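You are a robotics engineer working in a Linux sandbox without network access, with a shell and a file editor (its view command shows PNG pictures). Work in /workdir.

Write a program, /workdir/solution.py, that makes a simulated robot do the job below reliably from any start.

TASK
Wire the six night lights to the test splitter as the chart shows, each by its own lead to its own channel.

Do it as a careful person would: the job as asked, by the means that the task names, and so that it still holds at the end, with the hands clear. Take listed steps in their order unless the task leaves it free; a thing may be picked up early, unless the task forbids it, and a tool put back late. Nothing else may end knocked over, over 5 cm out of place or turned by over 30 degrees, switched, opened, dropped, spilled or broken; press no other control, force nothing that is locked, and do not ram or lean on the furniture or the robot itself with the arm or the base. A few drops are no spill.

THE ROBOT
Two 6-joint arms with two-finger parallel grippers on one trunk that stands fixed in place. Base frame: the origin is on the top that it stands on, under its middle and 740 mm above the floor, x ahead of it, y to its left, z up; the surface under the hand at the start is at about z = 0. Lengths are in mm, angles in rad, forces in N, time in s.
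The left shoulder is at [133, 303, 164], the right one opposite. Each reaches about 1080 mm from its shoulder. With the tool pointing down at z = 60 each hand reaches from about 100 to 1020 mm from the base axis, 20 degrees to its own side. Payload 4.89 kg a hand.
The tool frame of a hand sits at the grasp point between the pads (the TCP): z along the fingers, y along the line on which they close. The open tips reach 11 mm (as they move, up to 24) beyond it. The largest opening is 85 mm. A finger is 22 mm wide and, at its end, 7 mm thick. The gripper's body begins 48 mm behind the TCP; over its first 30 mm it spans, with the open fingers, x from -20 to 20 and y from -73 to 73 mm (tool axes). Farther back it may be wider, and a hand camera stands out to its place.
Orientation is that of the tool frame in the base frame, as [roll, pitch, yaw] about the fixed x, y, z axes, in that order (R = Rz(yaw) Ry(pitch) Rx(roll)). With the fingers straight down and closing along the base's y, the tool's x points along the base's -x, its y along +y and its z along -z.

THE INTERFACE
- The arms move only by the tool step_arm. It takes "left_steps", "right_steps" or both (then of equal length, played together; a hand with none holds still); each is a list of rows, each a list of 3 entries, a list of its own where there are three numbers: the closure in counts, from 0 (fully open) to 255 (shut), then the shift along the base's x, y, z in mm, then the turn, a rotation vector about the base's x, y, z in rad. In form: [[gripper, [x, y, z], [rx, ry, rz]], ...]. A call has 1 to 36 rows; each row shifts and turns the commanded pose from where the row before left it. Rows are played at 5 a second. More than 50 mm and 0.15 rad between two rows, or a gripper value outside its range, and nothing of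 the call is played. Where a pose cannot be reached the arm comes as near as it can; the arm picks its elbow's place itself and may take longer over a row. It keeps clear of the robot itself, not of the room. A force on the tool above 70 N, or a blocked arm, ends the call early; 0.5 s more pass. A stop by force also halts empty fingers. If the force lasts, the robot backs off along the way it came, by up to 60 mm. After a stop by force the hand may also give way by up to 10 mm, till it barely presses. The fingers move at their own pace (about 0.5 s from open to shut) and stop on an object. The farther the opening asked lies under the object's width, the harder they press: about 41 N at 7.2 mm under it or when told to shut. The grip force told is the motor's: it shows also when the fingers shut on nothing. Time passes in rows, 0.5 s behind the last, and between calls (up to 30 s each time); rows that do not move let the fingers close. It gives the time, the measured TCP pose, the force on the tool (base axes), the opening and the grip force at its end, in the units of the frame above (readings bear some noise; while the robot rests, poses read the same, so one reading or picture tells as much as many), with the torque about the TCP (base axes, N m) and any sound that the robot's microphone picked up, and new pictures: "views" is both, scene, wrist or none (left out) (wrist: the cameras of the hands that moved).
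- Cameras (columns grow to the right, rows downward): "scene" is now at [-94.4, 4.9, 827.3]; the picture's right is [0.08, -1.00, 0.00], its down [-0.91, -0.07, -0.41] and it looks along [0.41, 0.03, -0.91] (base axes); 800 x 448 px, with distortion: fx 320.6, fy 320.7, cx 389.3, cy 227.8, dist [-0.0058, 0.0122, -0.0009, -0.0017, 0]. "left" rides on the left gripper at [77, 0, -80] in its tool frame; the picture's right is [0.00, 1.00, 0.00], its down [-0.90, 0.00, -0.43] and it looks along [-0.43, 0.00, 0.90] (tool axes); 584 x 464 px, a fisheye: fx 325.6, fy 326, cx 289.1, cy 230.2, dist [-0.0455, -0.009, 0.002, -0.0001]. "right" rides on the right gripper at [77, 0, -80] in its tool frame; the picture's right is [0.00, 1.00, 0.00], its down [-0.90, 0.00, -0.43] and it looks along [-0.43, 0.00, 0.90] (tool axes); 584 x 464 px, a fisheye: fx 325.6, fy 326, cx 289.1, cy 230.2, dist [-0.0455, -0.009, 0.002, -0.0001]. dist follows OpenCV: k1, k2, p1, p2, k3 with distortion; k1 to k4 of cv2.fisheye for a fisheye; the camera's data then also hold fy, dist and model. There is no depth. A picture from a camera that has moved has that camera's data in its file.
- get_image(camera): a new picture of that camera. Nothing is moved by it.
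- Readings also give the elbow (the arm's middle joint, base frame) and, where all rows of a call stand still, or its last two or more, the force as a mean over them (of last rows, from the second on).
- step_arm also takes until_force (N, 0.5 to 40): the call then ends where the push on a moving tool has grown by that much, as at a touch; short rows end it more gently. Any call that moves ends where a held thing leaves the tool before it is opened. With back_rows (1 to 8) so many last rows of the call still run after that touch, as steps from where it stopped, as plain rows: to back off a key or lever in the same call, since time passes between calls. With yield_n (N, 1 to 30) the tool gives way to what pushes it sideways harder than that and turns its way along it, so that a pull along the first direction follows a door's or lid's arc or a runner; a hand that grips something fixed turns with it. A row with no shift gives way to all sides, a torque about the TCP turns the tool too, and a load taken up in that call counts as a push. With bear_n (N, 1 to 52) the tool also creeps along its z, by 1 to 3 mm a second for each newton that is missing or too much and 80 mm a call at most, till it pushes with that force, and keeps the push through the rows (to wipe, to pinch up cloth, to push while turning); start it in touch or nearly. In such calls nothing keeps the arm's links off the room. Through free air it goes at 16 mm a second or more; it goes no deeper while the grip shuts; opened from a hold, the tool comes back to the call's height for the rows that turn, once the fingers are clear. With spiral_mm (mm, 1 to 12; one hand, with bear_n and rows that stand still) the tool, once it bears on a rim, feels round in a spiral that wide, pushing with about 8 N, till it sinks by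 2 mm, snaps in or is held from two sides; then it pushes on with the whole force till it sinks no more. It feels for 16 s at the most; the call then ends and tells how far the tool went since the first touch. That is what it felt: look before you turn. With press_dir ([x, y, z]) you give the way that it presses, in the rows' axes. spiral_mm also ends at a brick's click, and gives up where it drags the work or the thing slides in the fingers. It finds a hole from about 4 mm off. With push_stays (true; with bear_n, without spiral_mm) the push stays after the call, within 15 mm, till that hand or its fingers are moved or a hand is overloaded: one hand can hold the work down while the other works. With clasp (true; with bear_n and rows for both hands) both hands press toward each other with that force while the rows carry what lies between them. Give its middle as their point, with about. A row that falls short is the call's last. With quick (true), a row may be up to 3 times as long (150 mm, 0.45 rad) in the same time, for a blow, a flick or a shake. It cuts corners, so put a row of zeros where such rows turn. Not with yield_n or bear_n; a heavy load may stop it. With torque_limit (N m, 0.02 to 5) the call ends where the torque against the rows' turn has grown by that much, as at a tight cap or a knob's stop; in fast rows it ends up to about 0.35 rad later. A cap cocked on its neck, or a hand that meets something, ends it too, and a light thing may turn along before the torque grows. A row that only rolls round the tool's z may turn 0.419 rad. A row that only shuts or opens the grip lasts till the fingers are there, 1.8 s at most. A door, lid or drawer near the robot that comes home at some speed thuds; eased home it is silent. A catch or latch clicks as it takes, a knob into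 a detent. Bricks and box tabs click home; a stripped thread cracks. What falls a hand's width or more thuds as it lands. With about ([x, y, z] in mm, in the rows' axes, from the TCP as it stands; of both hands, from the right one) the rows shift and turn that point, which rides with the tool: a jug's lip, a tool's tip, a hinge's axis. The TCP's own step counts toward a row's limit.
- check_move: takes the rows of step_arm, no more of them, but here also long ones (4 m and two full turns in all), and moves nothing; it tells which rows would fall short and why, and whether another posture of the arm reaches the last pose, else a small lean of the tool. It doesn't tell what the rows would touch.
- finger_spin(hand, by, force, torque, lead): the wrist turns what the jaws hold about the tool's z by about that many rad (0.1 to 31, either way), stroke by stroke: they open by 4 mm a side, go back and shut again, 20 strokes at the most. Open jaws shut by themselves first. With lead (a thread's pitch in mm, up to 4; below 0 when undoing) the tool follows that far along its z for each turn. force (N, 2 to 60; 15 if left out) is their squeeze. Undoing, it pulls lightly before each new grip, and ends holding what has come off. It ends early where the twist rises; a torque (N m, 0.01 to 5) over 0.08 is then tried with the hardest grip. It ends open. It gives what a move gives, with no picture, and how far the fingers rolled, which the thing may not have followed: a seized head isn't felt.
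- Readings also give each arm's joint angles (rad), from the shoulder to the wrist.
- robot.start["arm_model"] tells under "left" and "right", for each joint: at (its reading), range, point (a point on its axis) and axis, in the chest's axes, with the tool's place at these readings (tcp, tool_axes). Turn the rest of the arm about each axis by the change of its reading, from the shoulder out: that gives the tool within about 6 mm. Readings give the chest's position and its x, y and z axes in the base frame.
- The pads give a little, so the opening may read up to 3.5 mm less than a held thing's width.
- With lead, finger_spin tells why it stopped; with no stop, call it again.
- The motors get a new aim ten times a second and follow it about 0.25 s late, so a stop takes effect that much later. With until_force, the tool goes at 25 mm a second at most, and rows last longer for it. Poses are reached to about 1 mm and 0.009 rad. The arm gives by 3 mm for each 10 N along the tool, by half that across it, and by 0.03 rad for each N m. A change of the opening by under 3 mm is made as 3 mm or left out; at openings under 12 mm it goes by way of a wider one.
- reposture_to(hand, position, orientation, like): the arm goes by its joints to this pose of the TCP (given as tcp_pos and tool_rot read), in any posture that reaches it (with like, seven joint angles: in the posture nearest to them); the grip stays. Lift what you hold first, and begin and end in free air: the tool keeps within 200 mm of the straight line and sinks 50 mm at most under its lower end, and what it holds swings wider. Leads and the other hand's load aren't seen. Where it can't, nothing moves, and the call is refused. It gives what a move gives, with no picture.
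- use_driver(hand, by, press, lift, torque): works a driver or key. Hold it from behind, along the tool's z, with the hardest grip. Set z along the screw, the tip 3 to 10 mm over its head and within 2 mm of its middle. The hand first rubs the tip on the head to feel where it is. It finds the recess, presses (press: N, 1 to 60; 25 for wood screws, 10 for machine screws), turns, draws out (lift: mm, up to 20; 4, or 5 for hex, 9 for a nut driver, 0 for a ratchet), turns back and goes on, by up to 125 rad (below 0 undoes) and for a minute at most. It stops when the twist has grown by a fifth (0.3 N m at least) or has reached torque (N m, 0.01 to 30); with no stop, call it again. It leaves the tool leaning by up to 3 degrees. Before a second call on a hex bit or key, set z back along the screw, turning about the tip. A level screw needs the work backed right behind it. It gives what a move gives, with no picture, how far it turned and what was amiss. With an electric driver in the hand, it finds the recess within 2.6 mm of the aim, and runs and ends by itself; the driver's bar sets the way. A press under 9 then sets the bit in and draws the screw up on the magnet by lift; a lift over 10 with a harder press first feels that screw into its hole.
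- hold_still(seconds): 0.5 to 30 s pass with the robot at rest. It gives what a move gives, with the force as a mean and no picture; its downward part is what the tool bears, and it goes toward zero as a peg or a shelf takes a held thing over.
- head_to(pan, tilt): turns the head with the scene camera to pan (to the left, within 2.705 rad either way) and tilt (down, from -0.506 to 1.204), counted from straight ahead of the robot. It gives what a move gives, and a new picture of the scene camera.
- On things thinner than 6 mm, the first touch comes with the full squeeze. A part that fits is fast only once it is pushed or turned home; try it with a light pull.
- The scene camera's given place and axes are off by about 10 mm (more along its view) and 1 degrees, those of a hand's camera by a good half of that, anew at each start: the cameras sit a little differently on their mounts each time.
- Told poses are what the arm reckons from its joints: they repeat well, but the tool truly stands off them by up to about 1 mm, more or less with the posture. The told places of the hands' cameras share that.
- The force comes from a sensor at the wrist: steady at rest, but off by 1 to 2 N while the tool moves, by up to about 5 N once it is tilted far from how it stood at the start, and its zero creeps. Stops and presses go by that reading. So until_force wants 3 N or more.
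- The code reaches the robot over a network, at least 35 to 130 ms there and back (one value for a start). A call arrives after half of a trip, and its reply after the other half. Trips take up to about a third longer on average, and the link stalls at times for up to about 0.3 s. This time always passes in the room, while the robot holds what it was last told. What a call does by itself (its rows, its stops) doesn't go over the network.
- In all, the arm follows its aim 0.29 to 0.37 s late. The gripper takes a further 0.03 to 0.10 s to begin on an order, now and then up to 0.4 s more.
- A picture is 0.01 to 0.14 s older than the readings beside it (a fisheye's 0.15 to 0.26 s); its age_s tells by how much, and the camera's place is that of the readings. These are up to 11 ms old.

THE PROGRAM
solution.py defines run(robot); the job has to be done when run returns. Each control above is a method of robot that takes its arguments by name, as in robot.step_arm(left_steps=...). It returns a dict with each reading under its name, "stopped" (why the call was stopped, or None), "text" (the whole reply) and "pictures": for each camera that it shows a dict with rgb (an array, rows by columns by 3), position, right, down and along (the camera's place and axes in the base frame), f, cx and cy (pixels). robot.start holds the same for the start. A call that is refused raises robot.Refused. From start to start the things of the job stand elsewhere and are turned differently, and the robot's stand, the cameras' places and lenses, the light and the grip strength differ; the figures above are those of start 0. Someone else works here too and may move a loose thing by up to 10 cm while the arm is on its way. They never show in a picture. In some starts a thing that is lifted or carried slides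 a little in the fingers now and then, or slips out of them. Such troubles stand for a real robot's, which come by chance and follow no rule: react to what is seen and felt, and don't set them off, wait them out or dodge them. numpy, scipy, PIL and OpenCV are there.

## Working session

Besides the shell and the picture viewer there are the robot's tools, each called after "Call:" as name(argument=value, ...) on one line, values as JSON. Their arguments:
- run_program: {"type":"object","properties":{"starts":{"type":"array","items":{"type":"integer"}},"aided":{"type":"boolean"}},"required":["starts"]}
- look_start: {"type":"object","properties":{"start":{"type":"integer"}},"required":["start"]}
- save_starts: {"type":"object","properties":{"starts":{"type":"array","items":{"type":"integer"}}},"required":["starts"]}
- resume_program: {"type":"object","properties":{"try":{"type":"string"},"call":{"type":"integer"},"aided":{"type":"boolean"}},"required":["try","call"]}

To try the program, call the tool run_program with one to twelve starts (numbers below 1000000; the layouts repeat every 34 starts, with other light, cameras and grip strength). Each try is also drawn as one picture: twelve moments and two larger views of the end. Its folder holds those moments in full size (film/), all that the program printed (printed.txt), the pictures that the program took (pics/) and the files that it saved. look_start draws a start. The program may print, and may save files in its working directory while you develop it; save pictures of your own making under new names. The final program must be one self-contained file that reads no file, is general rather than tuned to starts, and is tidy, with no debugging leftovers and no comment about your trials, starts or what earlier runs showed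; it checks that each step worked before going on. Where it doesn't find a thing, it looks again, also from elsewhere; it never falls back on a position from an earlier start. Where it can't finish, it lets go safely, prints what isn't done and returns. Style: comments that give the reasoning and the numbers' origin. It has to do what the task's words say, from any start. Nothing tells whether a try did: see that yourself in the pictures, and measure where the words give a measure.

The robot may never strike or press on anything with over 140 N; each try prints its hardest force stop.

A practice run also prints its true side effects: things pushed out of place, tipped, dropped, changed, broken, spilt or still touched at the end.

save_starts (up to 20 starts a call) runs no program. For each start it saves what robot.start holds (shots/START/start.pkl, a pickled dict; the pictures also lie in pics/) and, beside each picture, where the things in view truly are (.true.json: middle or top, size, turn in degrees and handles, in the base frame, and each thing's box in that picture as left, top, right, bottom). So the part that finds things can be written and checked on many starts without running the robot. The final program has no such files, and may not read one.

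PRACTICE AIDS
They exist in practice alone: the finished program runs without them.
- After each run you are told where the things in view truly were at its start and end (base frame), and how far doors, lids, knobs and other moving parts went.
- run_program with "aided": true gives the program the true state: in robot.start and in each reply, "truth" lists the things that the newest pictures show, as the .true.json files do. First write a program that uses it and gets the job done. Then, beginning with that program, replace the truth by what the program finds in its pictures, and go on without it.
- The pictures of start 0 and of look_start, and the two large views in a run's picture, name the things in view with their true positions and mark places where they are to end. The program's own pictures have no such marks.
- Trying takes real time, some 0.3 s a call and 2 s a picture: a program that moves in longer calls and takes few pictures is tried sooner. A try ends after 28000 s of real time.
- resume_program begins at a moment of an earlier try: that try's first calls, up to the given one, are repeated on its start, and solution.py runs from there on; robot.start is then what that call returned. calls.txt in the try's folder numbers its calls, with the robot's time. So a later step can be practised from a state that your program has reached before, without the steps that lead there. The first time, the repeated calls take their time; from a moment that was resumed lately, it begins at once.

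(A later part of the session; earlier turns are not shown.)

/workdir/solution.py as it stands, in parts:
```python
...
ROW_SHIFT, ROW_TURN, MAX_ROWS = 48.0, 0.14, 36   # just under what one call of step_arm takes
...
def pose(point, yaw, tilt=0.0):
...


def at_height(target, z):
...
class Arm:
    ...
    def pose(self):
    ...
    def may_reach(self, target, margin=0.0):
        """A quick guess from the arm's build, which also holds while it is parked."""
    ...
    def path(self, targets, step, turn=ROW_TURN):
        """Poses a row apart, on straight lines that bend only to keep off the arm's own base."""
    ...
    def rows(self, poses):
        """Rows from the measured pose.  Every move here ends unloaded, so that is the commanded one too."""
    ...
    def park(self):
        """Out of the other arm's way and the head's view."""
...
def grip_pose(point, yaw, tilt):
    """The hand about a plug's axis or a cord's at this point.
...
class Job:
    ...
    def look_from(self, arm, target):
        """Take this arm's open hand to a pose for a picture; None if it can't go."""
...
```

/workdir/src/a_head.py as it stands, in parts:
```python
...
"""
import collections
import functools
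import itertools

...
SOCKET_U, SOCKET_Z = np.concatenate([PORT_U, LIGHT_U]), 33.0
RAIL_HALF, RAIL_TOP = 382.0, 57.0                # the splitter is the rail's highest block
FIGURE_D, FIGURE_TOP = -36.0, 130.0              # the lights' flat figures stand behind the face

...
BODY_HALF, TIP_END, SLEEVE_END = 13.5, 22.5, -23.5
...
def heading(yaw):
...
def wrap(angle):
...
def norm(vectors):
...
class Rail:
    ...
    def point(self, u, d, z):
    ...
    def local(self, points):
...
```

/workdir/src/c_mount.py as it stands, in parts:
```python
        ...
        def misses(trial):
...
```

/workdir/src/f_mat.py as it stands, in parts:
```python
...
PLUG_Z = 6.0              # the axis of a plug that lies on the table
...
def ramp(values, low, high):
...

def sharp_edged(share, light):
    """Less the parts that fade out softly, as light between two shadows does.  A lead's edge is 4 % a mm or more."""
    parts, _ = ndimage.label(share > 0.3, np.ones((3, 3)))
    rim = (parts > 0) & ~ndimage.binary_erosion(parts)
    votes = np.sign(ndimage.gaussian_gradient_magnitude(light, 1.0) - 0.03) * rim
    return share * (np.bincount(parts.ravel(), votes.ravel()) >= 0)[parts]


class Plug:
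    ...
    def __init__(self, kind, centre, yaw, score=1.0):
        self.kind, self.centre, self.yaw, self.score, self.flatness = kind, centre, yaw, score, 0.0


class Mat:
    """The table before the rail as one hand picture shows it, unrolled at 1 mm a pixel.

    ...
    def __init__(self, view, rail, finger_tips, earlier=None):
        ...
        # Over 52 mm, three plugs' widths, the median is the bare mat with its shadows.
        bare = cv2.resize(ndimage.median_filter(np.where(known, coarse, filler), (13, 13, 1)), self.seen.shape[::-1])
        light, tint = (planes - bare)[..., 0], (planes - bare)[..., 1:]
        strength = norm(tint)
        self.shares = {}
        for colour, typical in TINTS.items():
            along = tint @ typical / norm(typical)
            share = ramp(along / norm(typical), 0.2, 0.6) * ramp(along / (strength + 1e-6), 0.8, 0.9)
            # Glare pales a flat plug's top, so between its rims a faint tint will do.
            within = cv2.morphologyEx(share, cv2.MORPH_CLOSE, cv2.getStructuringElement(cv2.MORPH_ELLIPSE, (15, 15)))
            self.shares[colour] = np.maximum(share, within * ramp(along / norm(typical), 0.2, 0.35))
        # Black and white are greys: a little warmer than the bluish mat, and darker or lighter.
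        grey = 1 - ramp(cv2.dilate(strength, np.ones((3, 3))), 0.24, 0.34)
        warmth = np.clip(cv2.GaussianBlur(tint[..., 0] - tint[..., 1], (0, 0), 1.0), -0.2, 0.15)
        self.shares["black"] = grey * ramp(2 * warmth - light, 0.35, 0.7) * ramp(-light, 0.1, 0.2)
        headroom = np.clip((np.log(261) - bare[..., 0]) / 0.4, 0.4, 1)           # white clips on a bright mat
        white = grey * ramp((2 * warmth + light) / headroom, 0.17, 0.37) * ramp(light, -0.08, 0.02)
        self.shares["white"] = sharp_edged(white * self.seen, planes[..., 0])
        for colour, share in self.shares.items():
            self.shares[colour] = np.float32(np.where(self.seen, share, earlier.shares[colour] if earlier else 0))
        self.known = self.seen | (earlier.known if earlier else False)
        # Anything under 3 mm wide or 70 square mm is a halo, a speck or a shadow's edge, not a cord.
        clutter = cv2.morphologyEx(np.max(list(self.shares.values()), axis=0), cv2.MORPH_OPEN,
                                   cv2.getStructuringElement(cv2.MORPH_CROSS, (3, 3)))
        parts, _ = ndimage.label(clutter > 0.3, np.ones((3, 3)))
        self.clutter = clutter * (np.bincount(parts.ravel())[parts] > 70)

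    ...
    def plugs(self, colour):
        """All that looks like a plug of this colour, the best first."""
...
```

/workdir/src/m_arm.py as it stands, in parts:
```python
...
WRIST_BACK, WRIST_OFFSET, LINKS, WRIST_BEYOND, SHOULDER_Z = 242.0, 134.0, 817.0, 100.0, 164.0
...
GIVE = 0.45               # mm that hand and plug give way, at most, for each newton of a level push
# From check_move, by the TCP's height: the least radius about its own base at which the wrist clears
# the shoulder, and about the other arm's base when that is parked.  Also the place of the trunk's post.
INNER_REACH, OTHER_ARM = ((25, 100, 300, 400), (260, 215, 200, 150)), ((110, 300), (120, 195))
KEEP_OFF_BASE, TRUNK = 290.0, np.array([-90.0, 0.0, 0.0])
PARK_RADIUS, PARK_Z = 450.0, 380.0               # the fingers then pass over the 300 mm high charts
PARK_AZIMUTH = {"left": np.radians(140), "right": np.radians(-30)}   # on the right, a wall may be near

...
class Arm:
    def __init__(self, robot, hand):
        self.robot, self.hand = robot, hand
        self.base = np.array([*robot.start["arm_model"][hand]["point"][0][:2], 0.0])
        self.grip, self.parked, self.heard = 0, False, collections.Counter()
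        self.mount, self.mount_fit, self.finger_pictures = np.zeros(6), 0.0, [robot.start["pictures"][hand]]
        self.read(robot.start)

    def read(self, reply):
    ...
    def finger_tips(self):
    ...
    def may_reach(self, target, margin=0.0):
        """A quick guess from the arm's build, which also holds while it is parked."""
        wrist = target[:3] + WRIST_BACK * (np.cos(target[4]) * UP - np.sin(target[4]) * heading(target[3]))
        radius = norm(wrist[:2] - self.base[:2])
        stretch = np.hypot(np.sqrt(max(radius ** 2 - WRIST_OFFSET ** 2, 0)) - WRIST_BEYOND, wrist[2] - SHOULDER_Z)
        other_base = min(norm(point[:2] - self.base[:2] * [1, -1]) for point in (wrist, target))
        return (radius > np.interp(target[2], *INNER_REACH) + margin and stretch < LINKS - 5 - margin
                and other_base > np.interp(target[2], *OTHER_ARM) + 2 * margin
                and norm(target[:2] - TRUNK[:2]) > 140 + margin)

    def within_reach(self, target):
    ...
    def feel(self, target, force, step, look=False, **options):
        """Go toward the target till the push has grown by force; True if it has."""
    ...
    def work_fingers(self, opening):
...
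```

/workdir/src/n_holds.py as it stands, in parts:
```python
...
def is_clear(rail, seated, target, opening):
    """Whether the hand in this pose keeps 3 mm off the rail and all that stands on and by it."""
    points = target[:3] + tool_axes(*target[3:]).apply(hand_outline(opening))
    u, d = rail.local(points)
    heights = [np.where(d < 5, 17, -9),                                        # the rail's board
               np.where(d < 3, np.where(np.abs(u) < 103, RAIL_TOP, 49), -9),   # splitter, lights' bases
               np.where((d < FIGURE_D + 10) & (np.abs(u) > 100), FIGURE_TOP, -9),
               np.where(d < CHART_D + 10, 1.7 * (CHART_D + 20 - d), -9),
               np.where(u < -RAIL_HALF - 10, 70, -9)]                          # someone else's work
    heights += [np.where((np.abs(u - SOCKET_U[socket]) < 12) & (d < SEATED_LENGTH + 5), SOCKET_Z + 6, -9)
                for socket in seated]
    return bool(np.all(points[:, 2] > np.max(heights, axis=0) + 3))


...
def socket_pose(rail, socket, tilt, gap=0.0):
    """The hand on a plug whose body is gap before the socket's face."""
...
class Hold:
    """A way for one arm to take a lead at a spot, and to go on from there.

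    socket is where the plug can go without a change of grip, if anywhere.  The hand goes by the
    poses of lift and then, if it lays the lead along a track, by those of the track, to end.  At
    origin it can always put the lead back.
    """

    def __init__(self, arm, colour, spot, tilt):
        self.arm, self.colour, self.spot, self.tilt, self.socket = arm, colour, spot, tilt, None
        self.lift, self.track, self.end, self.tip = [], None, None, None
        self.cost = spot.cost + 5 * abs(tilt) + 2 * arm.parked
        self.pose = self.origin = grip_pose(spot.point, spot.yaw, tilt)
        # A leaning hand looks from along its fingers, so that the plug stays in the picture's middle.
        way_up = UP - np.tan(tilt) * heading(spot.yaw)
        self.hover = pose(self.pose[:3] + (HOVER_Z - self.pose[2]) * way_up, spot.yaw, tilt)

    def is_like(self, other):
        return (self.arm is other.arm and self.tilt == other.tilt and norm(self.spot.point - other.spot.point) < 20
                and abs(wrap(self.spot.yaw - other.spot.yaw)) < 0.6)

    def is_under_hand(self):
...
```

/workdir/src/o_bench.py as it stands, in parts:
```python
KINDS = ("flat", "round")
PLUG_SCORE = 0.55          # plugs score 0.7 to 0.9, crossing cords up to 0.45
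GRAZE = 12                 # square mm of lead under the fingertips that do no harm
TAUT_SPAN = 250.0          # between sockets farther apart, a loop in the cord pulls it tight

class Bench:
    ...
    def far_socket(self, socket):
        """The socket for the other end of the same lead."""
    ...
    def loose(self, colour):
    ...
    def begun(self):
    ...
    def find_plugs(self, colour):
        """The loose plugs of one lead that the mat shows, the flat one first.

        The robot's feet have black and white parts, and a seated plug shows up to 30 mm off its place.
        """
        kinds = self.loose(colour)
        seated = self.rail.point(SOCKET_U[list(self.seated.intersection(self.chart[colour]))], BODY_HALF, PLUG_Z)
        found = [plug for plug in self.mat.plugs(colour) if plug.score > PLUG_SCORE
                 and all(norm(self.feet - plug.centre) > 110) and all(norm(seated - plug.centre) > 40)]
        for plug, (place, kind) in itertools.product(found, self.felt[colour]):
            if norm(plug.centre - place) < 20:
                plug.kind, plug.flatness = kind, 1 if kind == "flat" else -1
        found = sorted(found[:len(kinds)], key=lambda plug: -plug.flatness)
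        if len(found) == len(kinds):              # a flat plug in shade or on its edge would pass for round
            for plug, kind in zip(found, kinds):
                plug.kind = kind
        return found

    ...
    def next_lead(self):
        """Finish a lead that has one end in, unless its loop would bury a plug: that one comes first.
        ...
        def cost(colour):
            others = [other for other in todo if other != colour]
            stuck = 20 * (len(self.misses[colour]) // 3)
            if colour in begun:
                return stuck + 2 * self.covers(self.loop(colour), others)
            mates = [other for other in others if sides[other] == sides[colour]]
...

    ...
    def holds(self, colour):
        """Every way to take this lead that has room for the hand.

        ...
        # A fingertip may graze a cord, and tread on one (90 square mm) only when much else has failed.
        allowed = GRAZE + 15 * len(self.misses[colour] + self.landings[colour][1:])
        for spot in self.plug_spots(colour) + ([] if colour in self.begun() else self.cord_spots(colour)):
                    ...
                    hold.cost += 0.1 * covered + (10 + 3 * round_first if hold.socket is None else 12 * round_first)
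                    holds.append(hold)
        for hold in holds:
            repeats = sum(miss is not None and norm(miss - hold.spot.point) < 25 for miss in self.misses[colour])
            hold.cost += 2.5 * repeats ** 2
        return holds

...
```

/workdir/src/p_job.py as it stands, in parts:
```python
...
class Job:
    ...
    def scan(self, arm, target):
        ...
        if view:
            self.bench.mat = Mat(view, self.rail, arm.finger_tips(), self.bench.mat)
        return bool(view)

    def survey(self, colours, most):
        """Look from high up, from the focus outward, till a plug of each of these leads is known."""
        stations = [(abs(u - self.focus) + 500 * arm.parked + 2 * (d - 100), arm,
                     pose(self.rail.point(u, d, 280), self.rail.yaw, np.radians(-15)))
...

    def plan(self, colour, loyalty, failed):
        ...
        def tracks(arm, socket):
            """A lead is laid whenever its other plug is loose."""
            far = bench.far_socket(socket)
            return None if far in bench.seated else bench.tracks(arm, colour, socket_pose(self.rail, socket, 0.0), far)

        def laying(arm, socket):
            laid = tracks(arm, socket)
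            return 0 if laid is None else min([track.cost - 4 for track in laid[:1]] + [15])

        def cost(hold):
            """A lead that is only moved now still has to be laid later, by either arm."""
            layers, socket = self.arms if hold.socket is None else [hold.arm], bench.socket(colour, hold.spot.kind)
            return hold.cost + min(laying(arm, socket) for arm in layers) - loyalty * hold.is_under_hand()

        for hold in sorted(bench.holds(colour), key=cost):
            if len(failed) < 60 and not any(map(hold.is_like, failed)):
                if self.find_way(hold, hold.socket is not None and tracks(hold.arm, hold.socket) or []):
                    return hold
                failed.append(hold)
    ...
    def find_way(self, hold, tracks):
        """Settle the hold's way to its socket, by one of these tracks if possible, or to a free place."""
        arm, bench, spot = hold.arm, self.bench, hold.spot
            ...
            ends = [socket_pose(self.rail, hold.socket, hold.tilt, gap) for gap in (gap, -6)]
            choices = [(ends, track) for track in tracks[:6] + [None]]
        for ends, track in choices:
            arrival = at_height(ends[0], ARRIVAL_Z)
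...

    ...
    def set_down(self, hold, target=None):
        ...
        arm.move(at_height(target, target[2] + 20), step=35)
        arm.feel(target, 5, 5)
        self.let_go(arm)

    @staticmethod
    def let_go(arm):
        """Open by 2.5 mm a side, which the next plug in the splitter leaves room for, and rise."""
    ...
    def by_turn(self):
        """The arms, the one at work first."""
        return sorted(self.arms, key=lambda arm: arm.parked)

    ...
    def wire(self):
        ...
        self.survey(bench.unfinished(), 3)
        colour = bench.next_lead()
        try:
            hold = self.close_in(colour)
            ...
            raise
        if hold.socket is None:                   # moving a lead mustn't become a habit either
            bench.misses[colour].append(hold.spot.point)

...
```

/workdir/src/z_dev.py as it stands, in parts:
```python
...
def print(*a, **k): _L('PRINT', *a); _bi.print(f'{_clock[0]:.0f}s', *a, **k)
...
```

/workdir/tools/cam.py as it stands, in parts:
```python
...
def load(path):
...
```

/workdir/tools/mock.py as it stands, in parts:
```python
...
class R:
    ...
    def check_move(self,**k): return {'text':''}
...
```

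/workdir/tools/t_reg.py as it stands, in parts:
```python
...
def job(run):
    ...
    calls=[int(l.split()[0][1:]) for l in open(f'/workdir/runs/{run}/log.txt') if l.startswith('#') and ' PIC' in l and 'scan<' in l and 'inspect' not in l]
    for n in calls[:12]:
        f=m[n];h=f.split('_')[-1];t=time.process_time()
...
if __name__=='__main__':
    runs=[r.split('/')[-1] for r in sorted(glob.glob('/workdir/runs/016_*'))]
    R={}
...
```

```bash
cd /workdir && grep -l thud runs/0{13,14,16,19,24}_*/log.txt; grep -h thud runs/0{13,14,16,19,24}_*/log.txt | cut -c1-150; grep '^#3[3-9] \|^#5[5-9] \|^#6[0-5] \|green' runs/024_start104/log.txt | sed -n 6,22p | cut -c1-200; python tools/show.py 024_start104 3 1 21 34 39; ls runs/024_start104/film; sed -n 30,36p runs/024_start104/calls.txt | cut -c1-200
```

```text
runs/014_start1/log.txt
runs/014_start12/log.txt
runs/014_start13/log.txt
runs/014_start17/log.txt
runs/014_start23/log.txt
runs/014_start30/log.txt
runs/016_start43/log.txt
runs/019_start64/log.txt
runs/024_start104/log.txt
runs/024_start110/log.txt
#356 575.1s move l [427.2 767.6 447.1] F[ 0.2  0.  -0.4] w0.0 STOP !!stopped in row 14 (left hand): the held thing left the tool; the commanded pose i
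#471 738.2s move l [375.7 539.5 479.9] F[1.1 0.1 0.4] w0.0 STOP !!stopped in row 15 (left hand): the held thing left the tool; the commanded pose is n
#188 358.4s move r [236.1 343.9 429.9] F[-0.6  1.  -0.4] w0.0 STOP !!stopped in row 14 (right hand): the held thing left the tool; the commanded pose 
#202 385.9s move l [261.4 687.4 447.5] F[-0.3 -0.4 -0.1] w0.0 STOP !!stopped in row 14 (left hand): the held thing left the tool; the commanded pose i
#442 736.5s move r [ 21.4 161.4 414.9] F[-0.7 -0.4 -0.2] w0.0 STOP !!stopped in row 13 (right hand): the held thing left the tool; the commanded pose 
#492 804.1s move r [242.3 159.1 411.7] F[-0.7 -0.6  0.7] w0.0 STOP !!stopped in row 15 (right hand): the force on the tool passed its limit at 77 N (t
#334 574.1s move l [429.1 768.  441.6] F[ 0.5  1.1 -0.1] w0.0 STOP !!stopped in row 13 (left hand): the held thing left the tool; the commanded pose i
#478 801.4s move l [415.1 321.7 480.2] F[0.2 0.7 0.2] w0.0 STOP !!stopped in row 15 (left hand): the held thing left the tool; the commanded pose is n
#388 629.0s move r [244.8  85.  414.2] F[ 0.  -0.6 -0.6] w0.0 STOP !!stopped in row 13 (right hand): the held thing left the tool; the commanded pose 
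#401 649.5s move r [278.4 251.  478. ] F[ 0.3 -0.3 -0.5] w0.0 STOP !!stopped in row 18 (right hand): the held thing left the tool; the commanded pose 
#399 745.7s move l [427.  467.  438.1] F[ 1.   0.5 -0.7] w0.0 STOP !!stopped in row 13 (left hand): the held thing left the tool; the commanded pose i
#369 1022.5s move<look_from<scan<survey l [343.1 126.6 280.4] F[-0.8 -0.1 -0.5] w84.8 HEARD thud PIC
#70 226.9s move<carry l [131.7 -25.9 479.8] F[-0.1  0.  -0.3] w1.2 uf6 HEARD thud, thud
#71 228.3s work_fingers<let_go<free_hands l [131.7 -25.9 479.8] F[-0.3  0.2  0. ] w14.5 HEARD thud, thud
#33 127.0s move<rise<let_go<set_down l [299.6 630.1 110.2] F[ 0.3  0.  -0.7] w20.8 HEARD thud
#59 194.4s move<carry r [ 99.7 164.  479.8] F[ 0.1 -0.9  0.2] w2.4 uf6 HEARD thud
   = plan  -> <left green flat ->3 at [366.9 542.2  25.5] yaw 85 tilt 0 open 25.0 shift -2.5 cost 0.0 land [163.   1.] tc6.8>
#33 127.0s move<rise<let_go<set_down l [299.6 630.1 110.2] F[ 0.3  0.  -0.7] w20.8 HEARD thud
PRINT Trying again: the green flat plug didn't go in.
#35 130.6s move<look_from<scan<survey l [343.5 130.6 279.8] F[-0.4  0.4  0.2] w85.1 PIC
   = find_plugs  -> [<green flat [341. 600.] 4 s0.79> <green round [274. 328.] -46 s0.83>]
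#39 137.2s move<look_from<scan<close_in l [363.5 433.5 109.7] F[ 0.5 -0.1 -0.1] w85.1 PIC
#56 194.0s move<look_from<scan<survey l [345.3 550.6 280.1] F[ 0.2 -0.5 -0.1] w85.1 PIC
   = find_plugs  -> [<green flat [341. 600.] 20 s0.86> <green round [276. 329.] -47 s0.83>]
   = next_lead  -> green
   = plan  -> <left green flat ->3 at [339.1 598.7  25.5] yaw 20 tilt 0 open 25.0 shift -2.5 cost 0.0 land [309. -24.] tc11.7>
#60 198.7s move<look_from<scan<close_in l [339.1 598.3 110.2] F[ 0.4 -0.2  0.1] w85.1 PIC
   = find_plugs  -> [<green flat [340. 600.] 20 s0.84> <green round [275. 330.] -46 s0.74>]
   = plan  -> <left green flat ->3 at [338.1 598.9  25.5] yaw 20 tilt 0 open 25.0 shift -2.5 cost 0.0 land [309. -24.] tc11.7>
#63 201.1s move<take l [338.  599.4  51.9] F[0.1 0.1 0.2] w24.8
#64 203.1s feel<take l [337.5 598.1  24.8] F[ 0.3 -0.1 -0.1] w24.8 uf6
#65 204.4s work_fingers<take l [337.5 598.1  24.8] F[0.3 0.1 0. ] w16.8 PIC
   = find_plugs  -> [<green round [285.  30.] -60 s0.84>]
00_0s.png
01_18s.png
02_85s.png
03_105s.png
04_173s.png
05_204s.png
06_304s.png
07_386s.png
08_519s.png
09_628s.png
10_790s.png
11_902s.png
30 122.8 s step_arm
31 124.5 s step_arm
32 125.7 s step_arm
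33 127.0 s step_arm
34 127.1 s check_move
35 130.6 s step_arm
36 133.3 s check_moveTraceback (most recent call last):
  File "/workdir/tools/show.py", line 17, in <module>
    i=cv2.imread(m[n]+'.png')
                 ~^^^
KeyError: 34
```

```bash
cd /workdir && cat > tools/exp_trunk.py <<'EOF'


def run(robot):
    import re, pickle
    job = Job(robot); out = []
    for arm in job.arms: arm.park()
    for arm, ys in ((job.arms[0], range(-240, 161, 50)), (job.arms[1], range(-140, 261, 50))):
        job.look_from(arm, pose([300, 0, 200], 0))
        for x in range(30, 191, 40):
            for y in ys:
                for yaw in np.radians(np.arange(-135, 181, 90)):
                    p = grip_pose(np.array([x, y, 6.0]), yaw, 0.0)
                    poses = arm.path([at_height(p, 110), p], 2 * ROW_SHIFT, 2 * ROW_TURN)
                    t = robot.check_move(**{arm.hand + "_steps": arm.rows(poses)})["text"]
                    out.append((arm.hand, x, y, round(np.degrees(yaw)), arm.may_reach(p) and arm.may_reach(at_height(p, 110)), len(poses), t if 'fall short' in t else ''))
        arm.park()
    pickle.dump(out, open('trunk.pkl', 'wb'))
EOF
cat src/[a-y]_*.py tools/exp_trunk.py > solution.py; grep -h 'check ' runs/024_start102/log.txt | cut -d' ' -f3- | sed 's/row [0-9]*/row/; s/;.*//' | sort | uniq -c | sort -rn | head
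```

```text
    301 can_reach<find_way<plan<close_in (row: the arm would meet the robot's body
    191 can_reach<find_way<plan<close_in (row: the arm would meet the other arm
```

Call:
run_program(starts=[102], aided=true)

```text
start 102: the program ran to its end; ended at 56 s after 370 calls; force stops 0; side effects: none; picture: runs/030_start102/film.png
truly, at the start (base frame, mm): black lead middle [301.0, 2.0, 2.0]; black flat plug middle [300.0, 119.0, 6.0], turned 171.0 degrees; black round plug middle [339.0, 113.0, 6.0], turned 171.0 degrees; red lead middle [84.0, 177.0, 2.0]; red flat plug middle [71.0, 293.0, 6.0], turned 176.0 degrees; red round plug middle [111.0, 291.0, 6.0], turned 176.0 degrees; blue lead middle [298.0, -212.0, 2.0]; blue flat plug middle [302.0, -95.0, 6.0], turned 169.0 degrees; blue round plug middle [341.0, -103.0, 6.0], turned 168.0 degrees; yellow lead middle [191.0, -189.0, 2.0]; yellow flat plug middle [161.0, -76.0, 6.0], turned -175.0 degrees; yellow round plug middle [201.0, -72.0, 6.0], turned -175.0 degrees; white lead middle [219.0, 77.0, 2.0]; white flat plug middle [193.0, 191.0, 6.0], turned -177.0 degrees; white round plug middle [233.0, 193.0, 6.0], turned -177.0 degrees; green lead middle [324.0, 220.0, 2.0]
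truly, at the end (base frame, mm): black lead middle [301.0, 2.0, 2.0]; black flat plug middle [300.0, 119.0, 6.0], turned 171.0 degrees; black round plug middle [339.0, 113.0, 6.0], turned 171.0 degrees; red lead middle [84.0, 177.0, 2.0]; red flat plug middle [71.0, 293.0, 6.0], turned 176.0 degrees; red round plug middle [111.0, 291.0, 6.0], turned 176.0 degrees; blue lead middle [298.0, -212.0, 2.0]; blue flat plug middle [302.0, -95.0, 6.0], turned 169.0 degrees; blue round plug middle [341.0, -103.0, 6.0], turned 168.0 degrees; yellow lead middle [191.0, -189.0, 2.0]; yellow flat plug middle [161.0, -76.0, 6.0], turned -175.0 degrees; yellow round plug middle [201.0, -72.0, 6.0], turned -175.0 degrees; white lead middle [219.0, 77.0, 2.0]; white flat plug middle [193.0, 191.0, 6.0], turned -177.0 degrees; white round plug middle [233.0, 193.0, 6.0], turned -177.0 degrees; green lead middle [324.0, 220.0, 2.0]
```

```bash
cd /workdir && python - <<'EOF'
import pickle,re,collections
o=pickle.load(open('runs/030_start102/trunk.pkl','rb'))
print(next(t for *_,t in o if t)[:700])
for h in ('left','right'):
    print(h,'yaw -135,-45,45,135; . ok, B body, O other arm, ? other; lower case = may_reach false; , = ok but may_reach false')
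    ys=sorted({r[2] for r in o if r[0]==h});print('   ',*[f'{y:5d}' for y in ys])
    for x in sorted({r[1] for r in o}):
        row=[]
        for y in ys:
            s=''
            for r in o:
                if r[:3]==(h,x,y):
                    t=r[6];c='.' if not t else 'B' if "robot's body" in t else 'O' if 'other arm' in t else '?'
                    s+=c if r[4] else (c.lower() if t else ',')
            row.append(f'{s:>5}')
        print(f'{x:3d}',*row)
EOF
grep -n 'plan\|check' runs/024_start102/log.txt | sed -n '/green round/,$p' | head -5 | cut -c1-200;  python tools/sum.py 024_start102 | cut -c1-150 | head -24
```

```text
left hand would fall short: row 8, 9, 10 (row 8: the arm would meet the other arm; short by 23.0 mm and 0.14 rad; another posture of the arm reaches the last pose)
left yaw -135,-45,45,135; . ok, B body, O other arm, ? other; lower case = may_reach false; , = ok but may_reach false
     -240  -190  -140   -90   -40    10    60   110   160
 30  O.OO  ...O  BBBB  BBBB  bbbb  bbbb  bbbb  ....  ....
 70  OOOO  ...O  ....  ....  BBB.  BBBB  .BBB  ....  ....
110  OOOO  OOOO  ....  ....  ....  ....  ....  ....  ....
150  OOOO  OOOO  ....  ....  ....  ....  ....  ....  ....
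190  OOOO  OOOO  ....  ....  ....  ....  ....  ....  ....
right yaw -135,-45,45,135; . ok, B body, O other arm, ? other; lower case = may_reach false; , = ok but may_reach false
     -140   -90   -40    10    60   110   160   210   260
 30  ....  BBB.  bbbb  bbbb  bbbb  BBBB  ....  ....  ....
 70  ....  ....  BBB.  BBBB  .BBB  ....  ....  ....  ....
110  ....  ....  ....  ....  ....  ....  ....  ....  ....
150  ....  ....  ....  ....  ....  ....  ....  ....  ....
190  ....  ....  ....  ....  ....  ....  ....  ....  ....
#18 45s L3 <left black flat ->1 at [299.4 114.4  25.5] yaw 81 tilt 0 c 0.0 land [247. 435.] tc5.0> w16.8 inhand[-4.4  0.3 20.4] tilt90 |12:3.3 |19:7.8
#46 110s L2 <left green flat ->3 at [280.4 318.1  26.9] yaw 104 tilt 12 c 1.0 land [ 74. -70.] tc8.4> w16.8 |12:5.3 |19:9.4*
#70 190s L2 <left black flat ->1 at [376.9 125.9  52.5] yaw -0 tilt 0 c 14.0 land [-15. 193.] tc9.2> w16.8 inhand[-2.5 -0.2 19.5] tilt90
    192s #71 191.7s move<pull_out l [357.4 126.   52.5] F[0.6 0.1 0. ] w16.8 HEARD pop |12:5.6 |19:10.5*
#98 280s L4 <right black round ->6 at [  6.2 190.5  25.5] yaw -174 tilt 0 c 0.0> w11.5 inhand[-2.1 -0.2 19.7] tilt90 |12:3.5 |19:4.8 |27:9.0*
#121 346s L2 <left blue flat ->0 at [301.2 -99.7  25.5] yaw 79 tilt 0 c 0.0 land [244. 389.] tc6.0> w16.8 inhand[-4.2  0.1 19.5] tilt90 |12:3.8 |19:5.
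#158 431s L2 <left green flat ->3 at [376.2  63.9  52.5] yaw -0 tilt 0 c 14.0> w17.2
    433s #159 433.1s move<pull_out l [356.   63.3  52.1] F[ 0.4  0.4 -0.3] w17.2 HEARD pop |12:5.4 |19:8.6*
#194 474s L2 <left green flat ->3 at [376.6  63.9  52.5] yaw -0 tilt 0 c 14.0> w17.2
    476s #195 476.1s move<pull_out l [356.6  63.8  52.4] F[ 0.1  0.6 -0.6] w17.2 HEARD pop |12:4.8 |19:9.0*
#230 519s L2 <left green flat ->3 at [376.5  63.9  52.5] yaw -0 tilt 0 c 14.0> w17.2
    521s #231 521.1s move<pull_out l [357.   63.2  53.1] F[ 0.5  0.  -0.4] w17.2 HEARD pop |12:5.8 |19:8.9*
#266 562s L2 <left green flat ->3 at [376.5  63.9  52.5] yaw -0 tilt 0 c 14.0> w17.2
    564s #267 564.2s move<pull_out l [356.6  63.9  52.1] F[ 0.6  0.7 -0.4] w17.2 HEARD pop |12:4.7 |19:8.7*
#302 607s L2 <left green flat ->3 at [376.6  63.9  52.5] yaw -0 tilt 0 c 14.0> w17.2
    608s #303 608.5s move<pull_out l [356.6  63.1  52.5] F[ 0.6  0.1 -0.2] w16.8 HEARD pop |12:5.1 |19:9.3*
#338 652s L2 <left green flat ->3 at [376.5  64.   52.5] yaw -0 tilt 0 c 14.0> w17.2
    653s #339 653.3s move<pull_out l [356.8  64.4  53. ] F[ 0.7 -0.2 -0.2] w17.2 HEARD pop |12:5.4 |19:8.9*
#374 695s L2 <left green flat ->3 at [376.6  63.9  52.5] yaw -0 tilt 0 c 14.0> w17.2
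    696s #375 696.4s move<pull_out l [356.2  64.7  52. ] F[ 1.   0.1 -0.4] w17.2 HEARD pop |12:4.2 |19:8.7*
#410 738s L2 <left green flat ->3 at [376.8  63.9  52.5] yaw -0 tilt 0 c 14.0> w17.2
    740s #411 739.8s move<pull_out l [357.1  63.2  52.4] F[ 0.5 -0.1 -0.5] w17.2 HEARD pop |12:5.2 |19:8.9*
#446 781s L2 <left green flat ->3 at [376.9  63.9  52.5] yaw -0 tilt 0 c 14.0> w17.2
    782s #447 782.5s move<pull_out l [356.7  63.7  51.9] F[ 0.4 -0.7 -0.5] w17.2 HEARD pop |12:4.8 |19:8.7*
```

```bash
cd /workdir && python - <<'EOF'
import re
def sub(f,a,b):
    t=open(f).read();assert t.count(a)==1,(f,a,t.count(a));open(f,'w').write(t.replace(a,b))
# --- perception
f='src/f_mat.py'
sub(f,'''def sharp_edged(share, light):''','''def between_rims(share):
    """Glare pales a flat plug's top, which is 15 mm wide inside its rims."""
    return cv2.morphologyEx(share, cv2.MORPH_CLOSE, cv2.getStructuringElement(cv2.MORPH_ELLIPSE, (17, 17)))


def sharp_edged(share, light):''')
sub(f,'''            # Glare pales a flat plug's top, so between its rims a faint tint will do.
            within = cv2.morphologyEx(share, cv2.MORPH_CLOSE, cv2.getStructuringElement(cv2.MORPH_ELLIPSE, (15, 15)))
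            self.shares[colour] = np.maximum(share, within * ramp(along / norm(typical), 0.2, 0.35))
''','''            self.shares[colour] = np.maximum(share, between_rims(share) * ramp(along / norm(typical), 0.2, 0.35))
''')
sub(f,'''        self.shares["black"] = grey * ramp(2 * warmth - light, 0.35, 0.7) * ramp(-light, 0.1, 0.2)
''','''        black = grey * ramp(2 * warmth - light, 0.35, 0.7) * ramp(-light, 0.1, 0.2)
        paled = between_rims(black) * grey * ramp(warmth, 0.08, 0.14) * ramp(-light, -0.1, 0)
        self.shares["black"] = np.maximum(black, paled)
''')
sub(f,'''        self.shares["white"] = sharp_edged(white * self.seen, planes[..., 0])
        for colour, share in self.shares.items():
            self.shares[colour] = np.float32(np.where(self.seen, share, earlier.shares[colour] if earlier else 0))
''','''        self.shares["white"] = sharp_edged(white * (1 - paled) * self.seen, planes[..., 0])
        # Where the mat itself clips, the white lead vanishes and the others grow thin.
        clipped = bare[..., 0] > np.log(256)
        self.dazzled = np.sum(clipped & self.seen) > 0.5 * np.sum(self.seen)
        blind = ~self.seen | clipped & self.dazzled
        for colour, share in self.shares.items():
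            self.shares[colour] = np.float32(np.maximum(share * self.seen, blind * earlier.shares[colour] if earlier else 0))
''')
f='src/o_bench.py'
sub(f,'''PLUG_SCORE = 0.55          # plugs score 0.7 to 0.9, crossing cords up to 0.45
''','''PLUG_SCORE = 0.55          # plugs score 0.7 to 0.9, crossing cords up to 0.45
KNOWN_PLUG_SCORE = 0.35    # enough for one that lies as it was seen before
''')
sub(f,'''        The robot's feet have black and white parts, and a seated plug shows up to 30 mm off its place.
        """
        kinds = self.loose(colour)
        seated = self.rail.point(SOCKET_U[list(self.seated.intersection(self.chart[colour]))], BODY_HALF, PLUG_Z)
        found = [plug for plug in self.mat.plugs(colour) if plug.score > PLUG_SCORE
                 and all(norm(self.feet - plug.centre) > 110) and all(norm(seated - plug.centre) > 40)]
''','''        The robot's feet and the work beyond the rail's right end have the leads' colours too, and a
        seated plug shows up to 30 mm off its place.
        """
        kinds = self.loose(colour)
        seated = self.rail.point(SOCKET_U[list(self.seated.intersection(self.chart[colour]))], BODY_HALF, PLUG_Z)
        found = [plug for plug in self.mat.plugs(colour)
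                 if plug.score > (KNOWN_PLUG_SCORE if any(map(plug.lies_like, self.plugs[colour])) else PLUG_SCORE)
                 and self.rail.local(plug.centre)[0] > OTHER_WORK_U
                 and all(norm(self.feet - plug.centre) > 110) and all(norm(seated - plug.centre) > 40)]
''')
sub('src/f_mat.py','''        self.kind, self.centre, self.yaw, self.score, self.flatness = kind, centre, yaw, score, 0.0
''','''        self.kind, self.centre, self.yaw, self.score, self.flatness = kind, centre, yaw, score, 0.0

    def lies_like(self, other):
        return norm(self.centre - other.centre) < 8 and abs(wrap(self.yaw - other.yaw)) < 0.3
''')
sub('src/a_head.py','''FIGURE_D, FIGURE_TOP''','''OTHER_WORK_U = -RAIL_HALF - 10                   # someone else's things stand to the right of this
FIGURE_D, FIGURE_TOP''')
sub('src/n_holds.py','''               np.where(u < -RAIL_HALF - 10, 70, -9)]                          # someone else's work
''','''               np.where(u < OTHER_WORK_U, 70, -9)]
''')
# --- reach
f='src/m_arm.py'
sub(f,'''# From check_move, by the TCP's height: the least radius about its own base at which the wrist clears
# the shoulder, and about the other arm's base when that is parked.  Also the place of the trunk's post.
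INNER_REACH, OTHER_ARM = ((25, 100, 300, 400), (260, 215, 200, 150)), ((110, 300), (120, 195))
KEEP_OFF_BASE, TRUNK = 290.0, np.array([-90.0, 0.0, 0.0])
''','''# From check_move, by the TCP's height: the least radius about its own base at which the wrist clears
# the shoulder, and about the other arm's base when that is parked; its shoulder needs 40 mm more.
INNER_REACH, OTHER_ARM = ((25, 100, 300, 400), (260, 215, 200, 150)), ((110, 300), (120, 195))
KEEP_OFF_BASE = 290.0
TRUNK, TRUNK_ROOM = np.array([-90.0, 0.0, 0.0]), (140, 180)          # its post, and what TCP and wrist keep off it
''')
sub(f,'''        self.grip, self.parked, self.heard = 0, False, collections.Counter()
''','''        self.other_base = self.base * [1, -1, 1]
        other_azimuth = PARK_AZIMUTH["right" if hand == "left" else "left"]
        self.other_shoulder = self.other_base + WRIST_OFFSET * heading(
            other_azimuth + np.sign(self.base[1]) * np.arccos(WRIST_OFFSET / PARK_RADIUS))
        self.grip, self.parked, self.dazzled, self.heard = 0, False, False, collections.Counter()
''')
sub(f,'''        other_base = min(norm(point[:2] - self.base[:2] * [1, -1]) for point in (wrist, target))
        return (radius > np.interp(target[2], *INNER_REACH) + margin and stretch < LINKS - 5 - margin
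                and other_base > np.interp(target[2], *OTHER_ARM) + 2 * margin
                and norm(target[:2] - TRUNK[:2]) > 140 + margin)
''','''        hand = np.array([target[:3], wrist]) * [1, 1, 0]
        other_arm = np.minimum(norm(hand - self.other_base), norm(hand - self.other_shoulder) - 40).min()
        return (radius > np.interp(target[2], *INNER_REACH) + margin and stretch < LINKS - 5 - margin
                and other_arm > np.interp(target[2], *OTHER_ARM) + 2 * margin
                and all(norm(hand - TRUNK) - margin > TRUNK_ROOM))
''')
# --- planning
f='src/n_holds.py'
sub(f,'''    poses of lift and then, if it lays the lead along a track, by those of the track, to end.  At
    origin it can always put the lead back.
    """
''','''    poses of lift and then, if it lays the lead along a track, by those of the track, to end.  A hold
    that drags leaves the loose far plug on the table.  At origin it can always put the lead back.
    """
''')
sub(f,'''        self.lift, self.track, self.end, self.tip = [], None, None, None
''','''        self.lift, self.track, self.end, self.tip, self.drags = [], None, None, None, False
''')
sub(f,'''        return (self.arm is other.arm and self.tilt == other.tilt and norm(self.spot.point - other.spot.point) < 20
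                and abs(wrap(self.spot.yaw - other.spot.yaw)) < 0.6)
''','''        return ((self.arm, self.tilt, self.drags) == (other.arm, other.tilt, other.drags)
                and norm(self.spot.point - other.spot.point) < 20 and abs(wrap(self.spot.yaw - other.spot.yaw)) < 0.6)

    def dragging(self):
        twin = copy.copy(self)
        twin.drags = True
        return twin
''')
sub('src/a_head.py','import collections\n','import collections\nimport copy\n')
f='src/o_bench.py'
sub(f,'''len(self.misses[colour] + self.landings[colour][1:])''','''len(self.misses[colour])''')
sub(f,'''                    holds.append(hold)
''','''                    holds += [hold] if hold.socket is None or colour in self.begun() else [hold, hold.dragging()]
''')
f='src/p_job.py'
sub(f,'''            """A lead is laid whenever its other plug is loose."""
            far = bench.far_socket(socket)
            return None if far in bench.seated else bench.tracks(arm, colour, socket_pose(self.rail, socket, 0.0), far)

        def laying(arm, socket):
            laid = tracks(arm, socket)
            return 0 if laid is None else min([track.cost - 4 for track in laid[:1]] + [15])

        def cost(hold):
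            """A lead that is only moved now still has to be laid later, by either arm."""
            layers, socket = self.arms if hold.socket is None else [hold.arm], bench.socket(colour, hold.spot.kind)
            return hold.cost + min(laying(arm, socket) for arm in layers) - loyalty * hold.is_under_hand()

        for hold in sorted(bench.holds(colour), key=cost):
            if len(failed) < 60 and not any(map(hold.is_like, failed)):
                if self.find_way(hold, hold.socket is not None and tracks(hold.arm, hold.socket) or []):
''','''            """A lead is laid whenever its other plug is loose; else None stands for the straight way."""
            far, end = bench.far_socket(socket), socket_pose(self.rail, socket, 0.0)
            return [None] if far in bench.seated else bench.tracks(arm, colour, end, far)

        def laying(arm, socket):
            return min([track.cost - 4 if track else 0 for track in tracks(arm, socket)[:1]] + [15])

        def cost(hold):
            """A lead that is only moved now still has to be laid later, by either arm."""
            layers, socket = self.arms if hold.socket is None else [hold.arm], bench.socket(colour, hold.spot.kind)
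            way = 18 if hold.drags else min(laying(arm, socket) for arm in layers)
            return hold.cost + way - loyalty * hold.is_under_hand()

        for hold in sorted(bench.holds(colour), key=cost):
            if len(failed) < 60 and not any(map(hold.is_like, failed)):
                if self.find_way(hold, [None] if hold.drags or hold.socket is None else tracks(hold.arm, hold.socket)):
''')
sub(f,'''        """Settle the hold's way to its socket, by one of these tracks if possible, or to a free place."""''','''        """Settle the hold's way: to its socket by one of these tracks, or to a free place."""''')
sub(f,'''            choices = [(ends, track) for track in tracks[:6] + [None]]
''','''            choices = [(ends, track) for track in tracks[:5] + tracks[5:30:5]]     # the best few are much alike
''')
sub(f,'''        colour = bench.next_lead()
        try:''','''        colour, seated = bench.next_lead(), len(bench.seated)
        try:''')
sub(f,'''        if hold.socket is None:                   # moving a lead mustn't become a habit either''','''        if len(bench.seated) == seated:           # moving a lead, or laying it again, mustn't become a habit either''')
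sub(f,'''            self.bench.mat = Mat(view, self.rail, arm.finger_tips(), self.bench.mat)
''','''            self.bench.mat = Mat(view, self.rail, arm.finger_tips(), self.bench.mat)
            arm.dazzled |= self.bench.mat.dazzled
''')
sub(f,'''        stations = [(abs(u - self.focus) + 500 * arm.parked + 2 * (d - 100), arm,''','''        stations = [(abs(u - self.focus) + 500 * arm.parked + 2000 * arm.dazzled + 2 * (d - 100), arm,''')
sub(f,'''        """The arms, the one at work first."""
        return sorted(self.arms, key=lambda arm: arm.parked)''','''        """The arms, the one at work first unless its camera is dazzled."""
        return sorted(self.arms, key=lambda arm: (arm.dazzled, arm.parked))''')
sub(f,'''        arm.feel(target, 5, 5)
        self.let_go(arm)
''','''        arm.feel(target, 5, 5)
        arm.work_fingers(arm.width + 16)          # wide enough for a plug that lies askew to drop free
        self.let_go(arm)
''')
EOF
grep -n 'def advance' -A 22 src/p_job.py; tools/build.sh; cat tools/build.sh; awk 'length>120{print FILENAME": "FNR}' src/[a-y]*.py
```

```text
154:    def advance(self, hold):
155-        """One step on a lead: put a plug in, or lay the lead where that can be done."""
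156-        arm, bench = hold.arm, self.bench
157-        self.take(hold)
158-        bench.fast.discard(hold.socket)
159-        if not hold.spot.plug or arm.width < SLEEVE_WIDTH + 1:
160-            hold.check()
161-        elif hold.socket not in bench.seated:
162-            felt = hold.kind_in_hand()
163-            if felt not in (None, hold.spot.kind):
164-                bench.felt[hold.colour].append((hold.spot.plug.centre, "round" if felt == "round" else "flat"))
165-                if felt == "on edge":
166-                    self.topple(hold)
167-                raise Setback(f"the {hold.colour} plug in the fingers is {felt}")
168-            if bench.misses[hold.colour] or not felt:
169-                self.press_flat(hold)
170-        bench.forget(hold.colour)
171-        try:
172-            hold.check()                          # a plug that still sits askew is taken to a free place
173-            if hold.socket is not None:
174-                hold.note_tip()
175-            if hold.socket in bench.seated:
176-                self.pull_out(hold)
1646 solution.py
#!/bin/bash
cd /workdir
if [ "$1" = final ]; then cat src/[a-y]_*.py > solution.py; else cat src/[a-z]_*.py > solution.py; fi
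python3 -m py_compile solution.py && (python3 -m pyflakes solution.py 2>/dev/null; wc -l solution.py); rm -rf __pycache__
src/f_mat.py: 108
```

```bash
cd /workdir && python - <<'EOF'
def sub(f,a,b):
    t=open(f).read();assert t.count(a)==1,(f,a,t.count(a));open(f,'w').write(t.replace(a,b))
sub('src/f_mat.py','''            self.shares[colour] = np.float32(np.maximum(share * self.seen, blind * earlier.shares[colour] if earlier else 0))
''','''            kept = blind * earlier.shares[colour] if earlier else 0
            self.shares[colour] = np.float32(np.maximum(share * self.seen, kept))
''')
sub('src/o_bench.py','''            hold.cost += 2.5 * repeats ** 2
''','''            hold.cost += 2.5 * repeats ** 2 + 1.5 * len(self.misses[colour]) * (hold.socket is None)
''')
sub('tools/t_reg.py',"sorted(glob.glob('/workdir/runs/016_*'))","sorted(glob.glob('/workdir/runs/016_*')+glob.glob('/workdir/runs/024_*'))")
sub('tools/t_reg.py',"calls[:12]","calls[:10]")
EOF
tools/build.sh; (time python tools/t_reg.py v/old.pkl old/v18; python tools/t_reg.py v/new.pkl; python tools/t_cmp.py) 2>&1 | sed 's/np.float..//g' | tail -50
```

```text
1647 solution.py
1680

real	3m31.486s
user	6m51.326s
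sys	0m1.943s
1680
time 0.3506006754999973 0.3981486604999951
new ('016_start14', 59, 'black') flat [285. 165.] 0.63
new ('016_start3', 12, 'black') flat [321. 105.] 0.8
new ('016_start38', 18, 'black') flat [281. 499.] 0.84
new ('016_start38', 23, 'black') flat [282. 498.] 0.8
new ('016_start38', 40, 'black') flat [192. 652.] 0.75
new ('016_start41', 32, 'black') flat [348. 422.] 0.84
lost ('016_start47', 7, 'black') round [131. 756.] 0.58
new ('016_start47', 7, 'black') flat [129. 764.] 0.58
new ('016_start47', 16, 'black') flat [309. 451.] 0.58
chg ('024_start104', 39, 'white') round flat [228. 422.] [0.95 1.75 0.  ]
new ('024_start107', 12, 'black') flat [331. 391.] 0.82
new ('024_start107', 20, 'black') flat [331. 391.] 0.84
new ('024_start107', 28, 'black') flat [331. 391.] 0.83
new ('024_start107', 36, 'black') flat [330. 390.] 0.83
new ('024_start107', 44, 'black') flat [330. 391.] 0.83
new ('024_start108', 89, 'yellow') round [204. -37.] 0.55
new ('024_start120', 14, 'black') flat [330. 507.] 0.83
new ('024_start120', 22, 'black') flat [330. 507.] 0.82
new ('024_start120', 30, 'black') flat [330. 507.] 0.83
new ('024_start120', 38, 'black') flat [330. 507.] 0.83
new ('024_start121', 12, 'black') flat [341. 362.] 0.84
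new ('024_start121', 20, 'black') flat [342. 362.] 0.83
new ('024_start121', 40, 'black') flat [246. 379.] 0.77
new ('024_start134', 28, 'black') round [264. 731.] 0.59
1634 [[ 0.     0.    -0.009]
 [ 0.008  0.006  0.   ]
 [ 0.587  0.523  0.14 ]]
```

```bash
cd /workdir && python tools/mat.py 0.7 016_start47:7 016_start47:16 016_start14:59 024_start134:28
```

```text
016_start47:7 black [('round', [347.0, 448.0], 0.85), ('flat', [307.0, 453.0], 0.84), ('flat', [124.0, 790.0], 0.58), ('flat', [129.0, 764.0], 0.58), ('round', [18.0, -40.0], 0.39)]
016_start47:7 white [('round', [217.0, 341.0], 0.81), ('flat', [177.0, 348.0], 0.78), ('round', [73.0, 516.0], 0.6), ('round', [-31.0, 11.0], 0.31), ('round', [19.0, -10.0], 0.28)]
016_start47:16 black [('round', [348.0, 448.0], 0.84), ('flat', [309.0, 451.0], 0.58), ('round', [129.0, 380.0], 0.15), ('round', [189.0, 359.0], -0.02)]
016_start47:16 white [('round', [217.0, 340.0], 0.78), ('round', [177.0, 347.0], 0.75)]
016_start14:59 black [('round', [318.0, 186.0], 0.86), ('flat', [285.0, 165.0], 0.63)]
016_start14:59 white [('round', [127.0, 69.0], 0.76), ('round', [166.0, 84.0], 0.64)]
024_start134:28 black [('round', [264.0, 731.0], 0.59), ('flat', [426.0, 466.0], 0.31)]
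024_start134:28 white [('round', [65.0, 312.0], -0.06), ('round', [168.0, 328.0], -0.15)]
```

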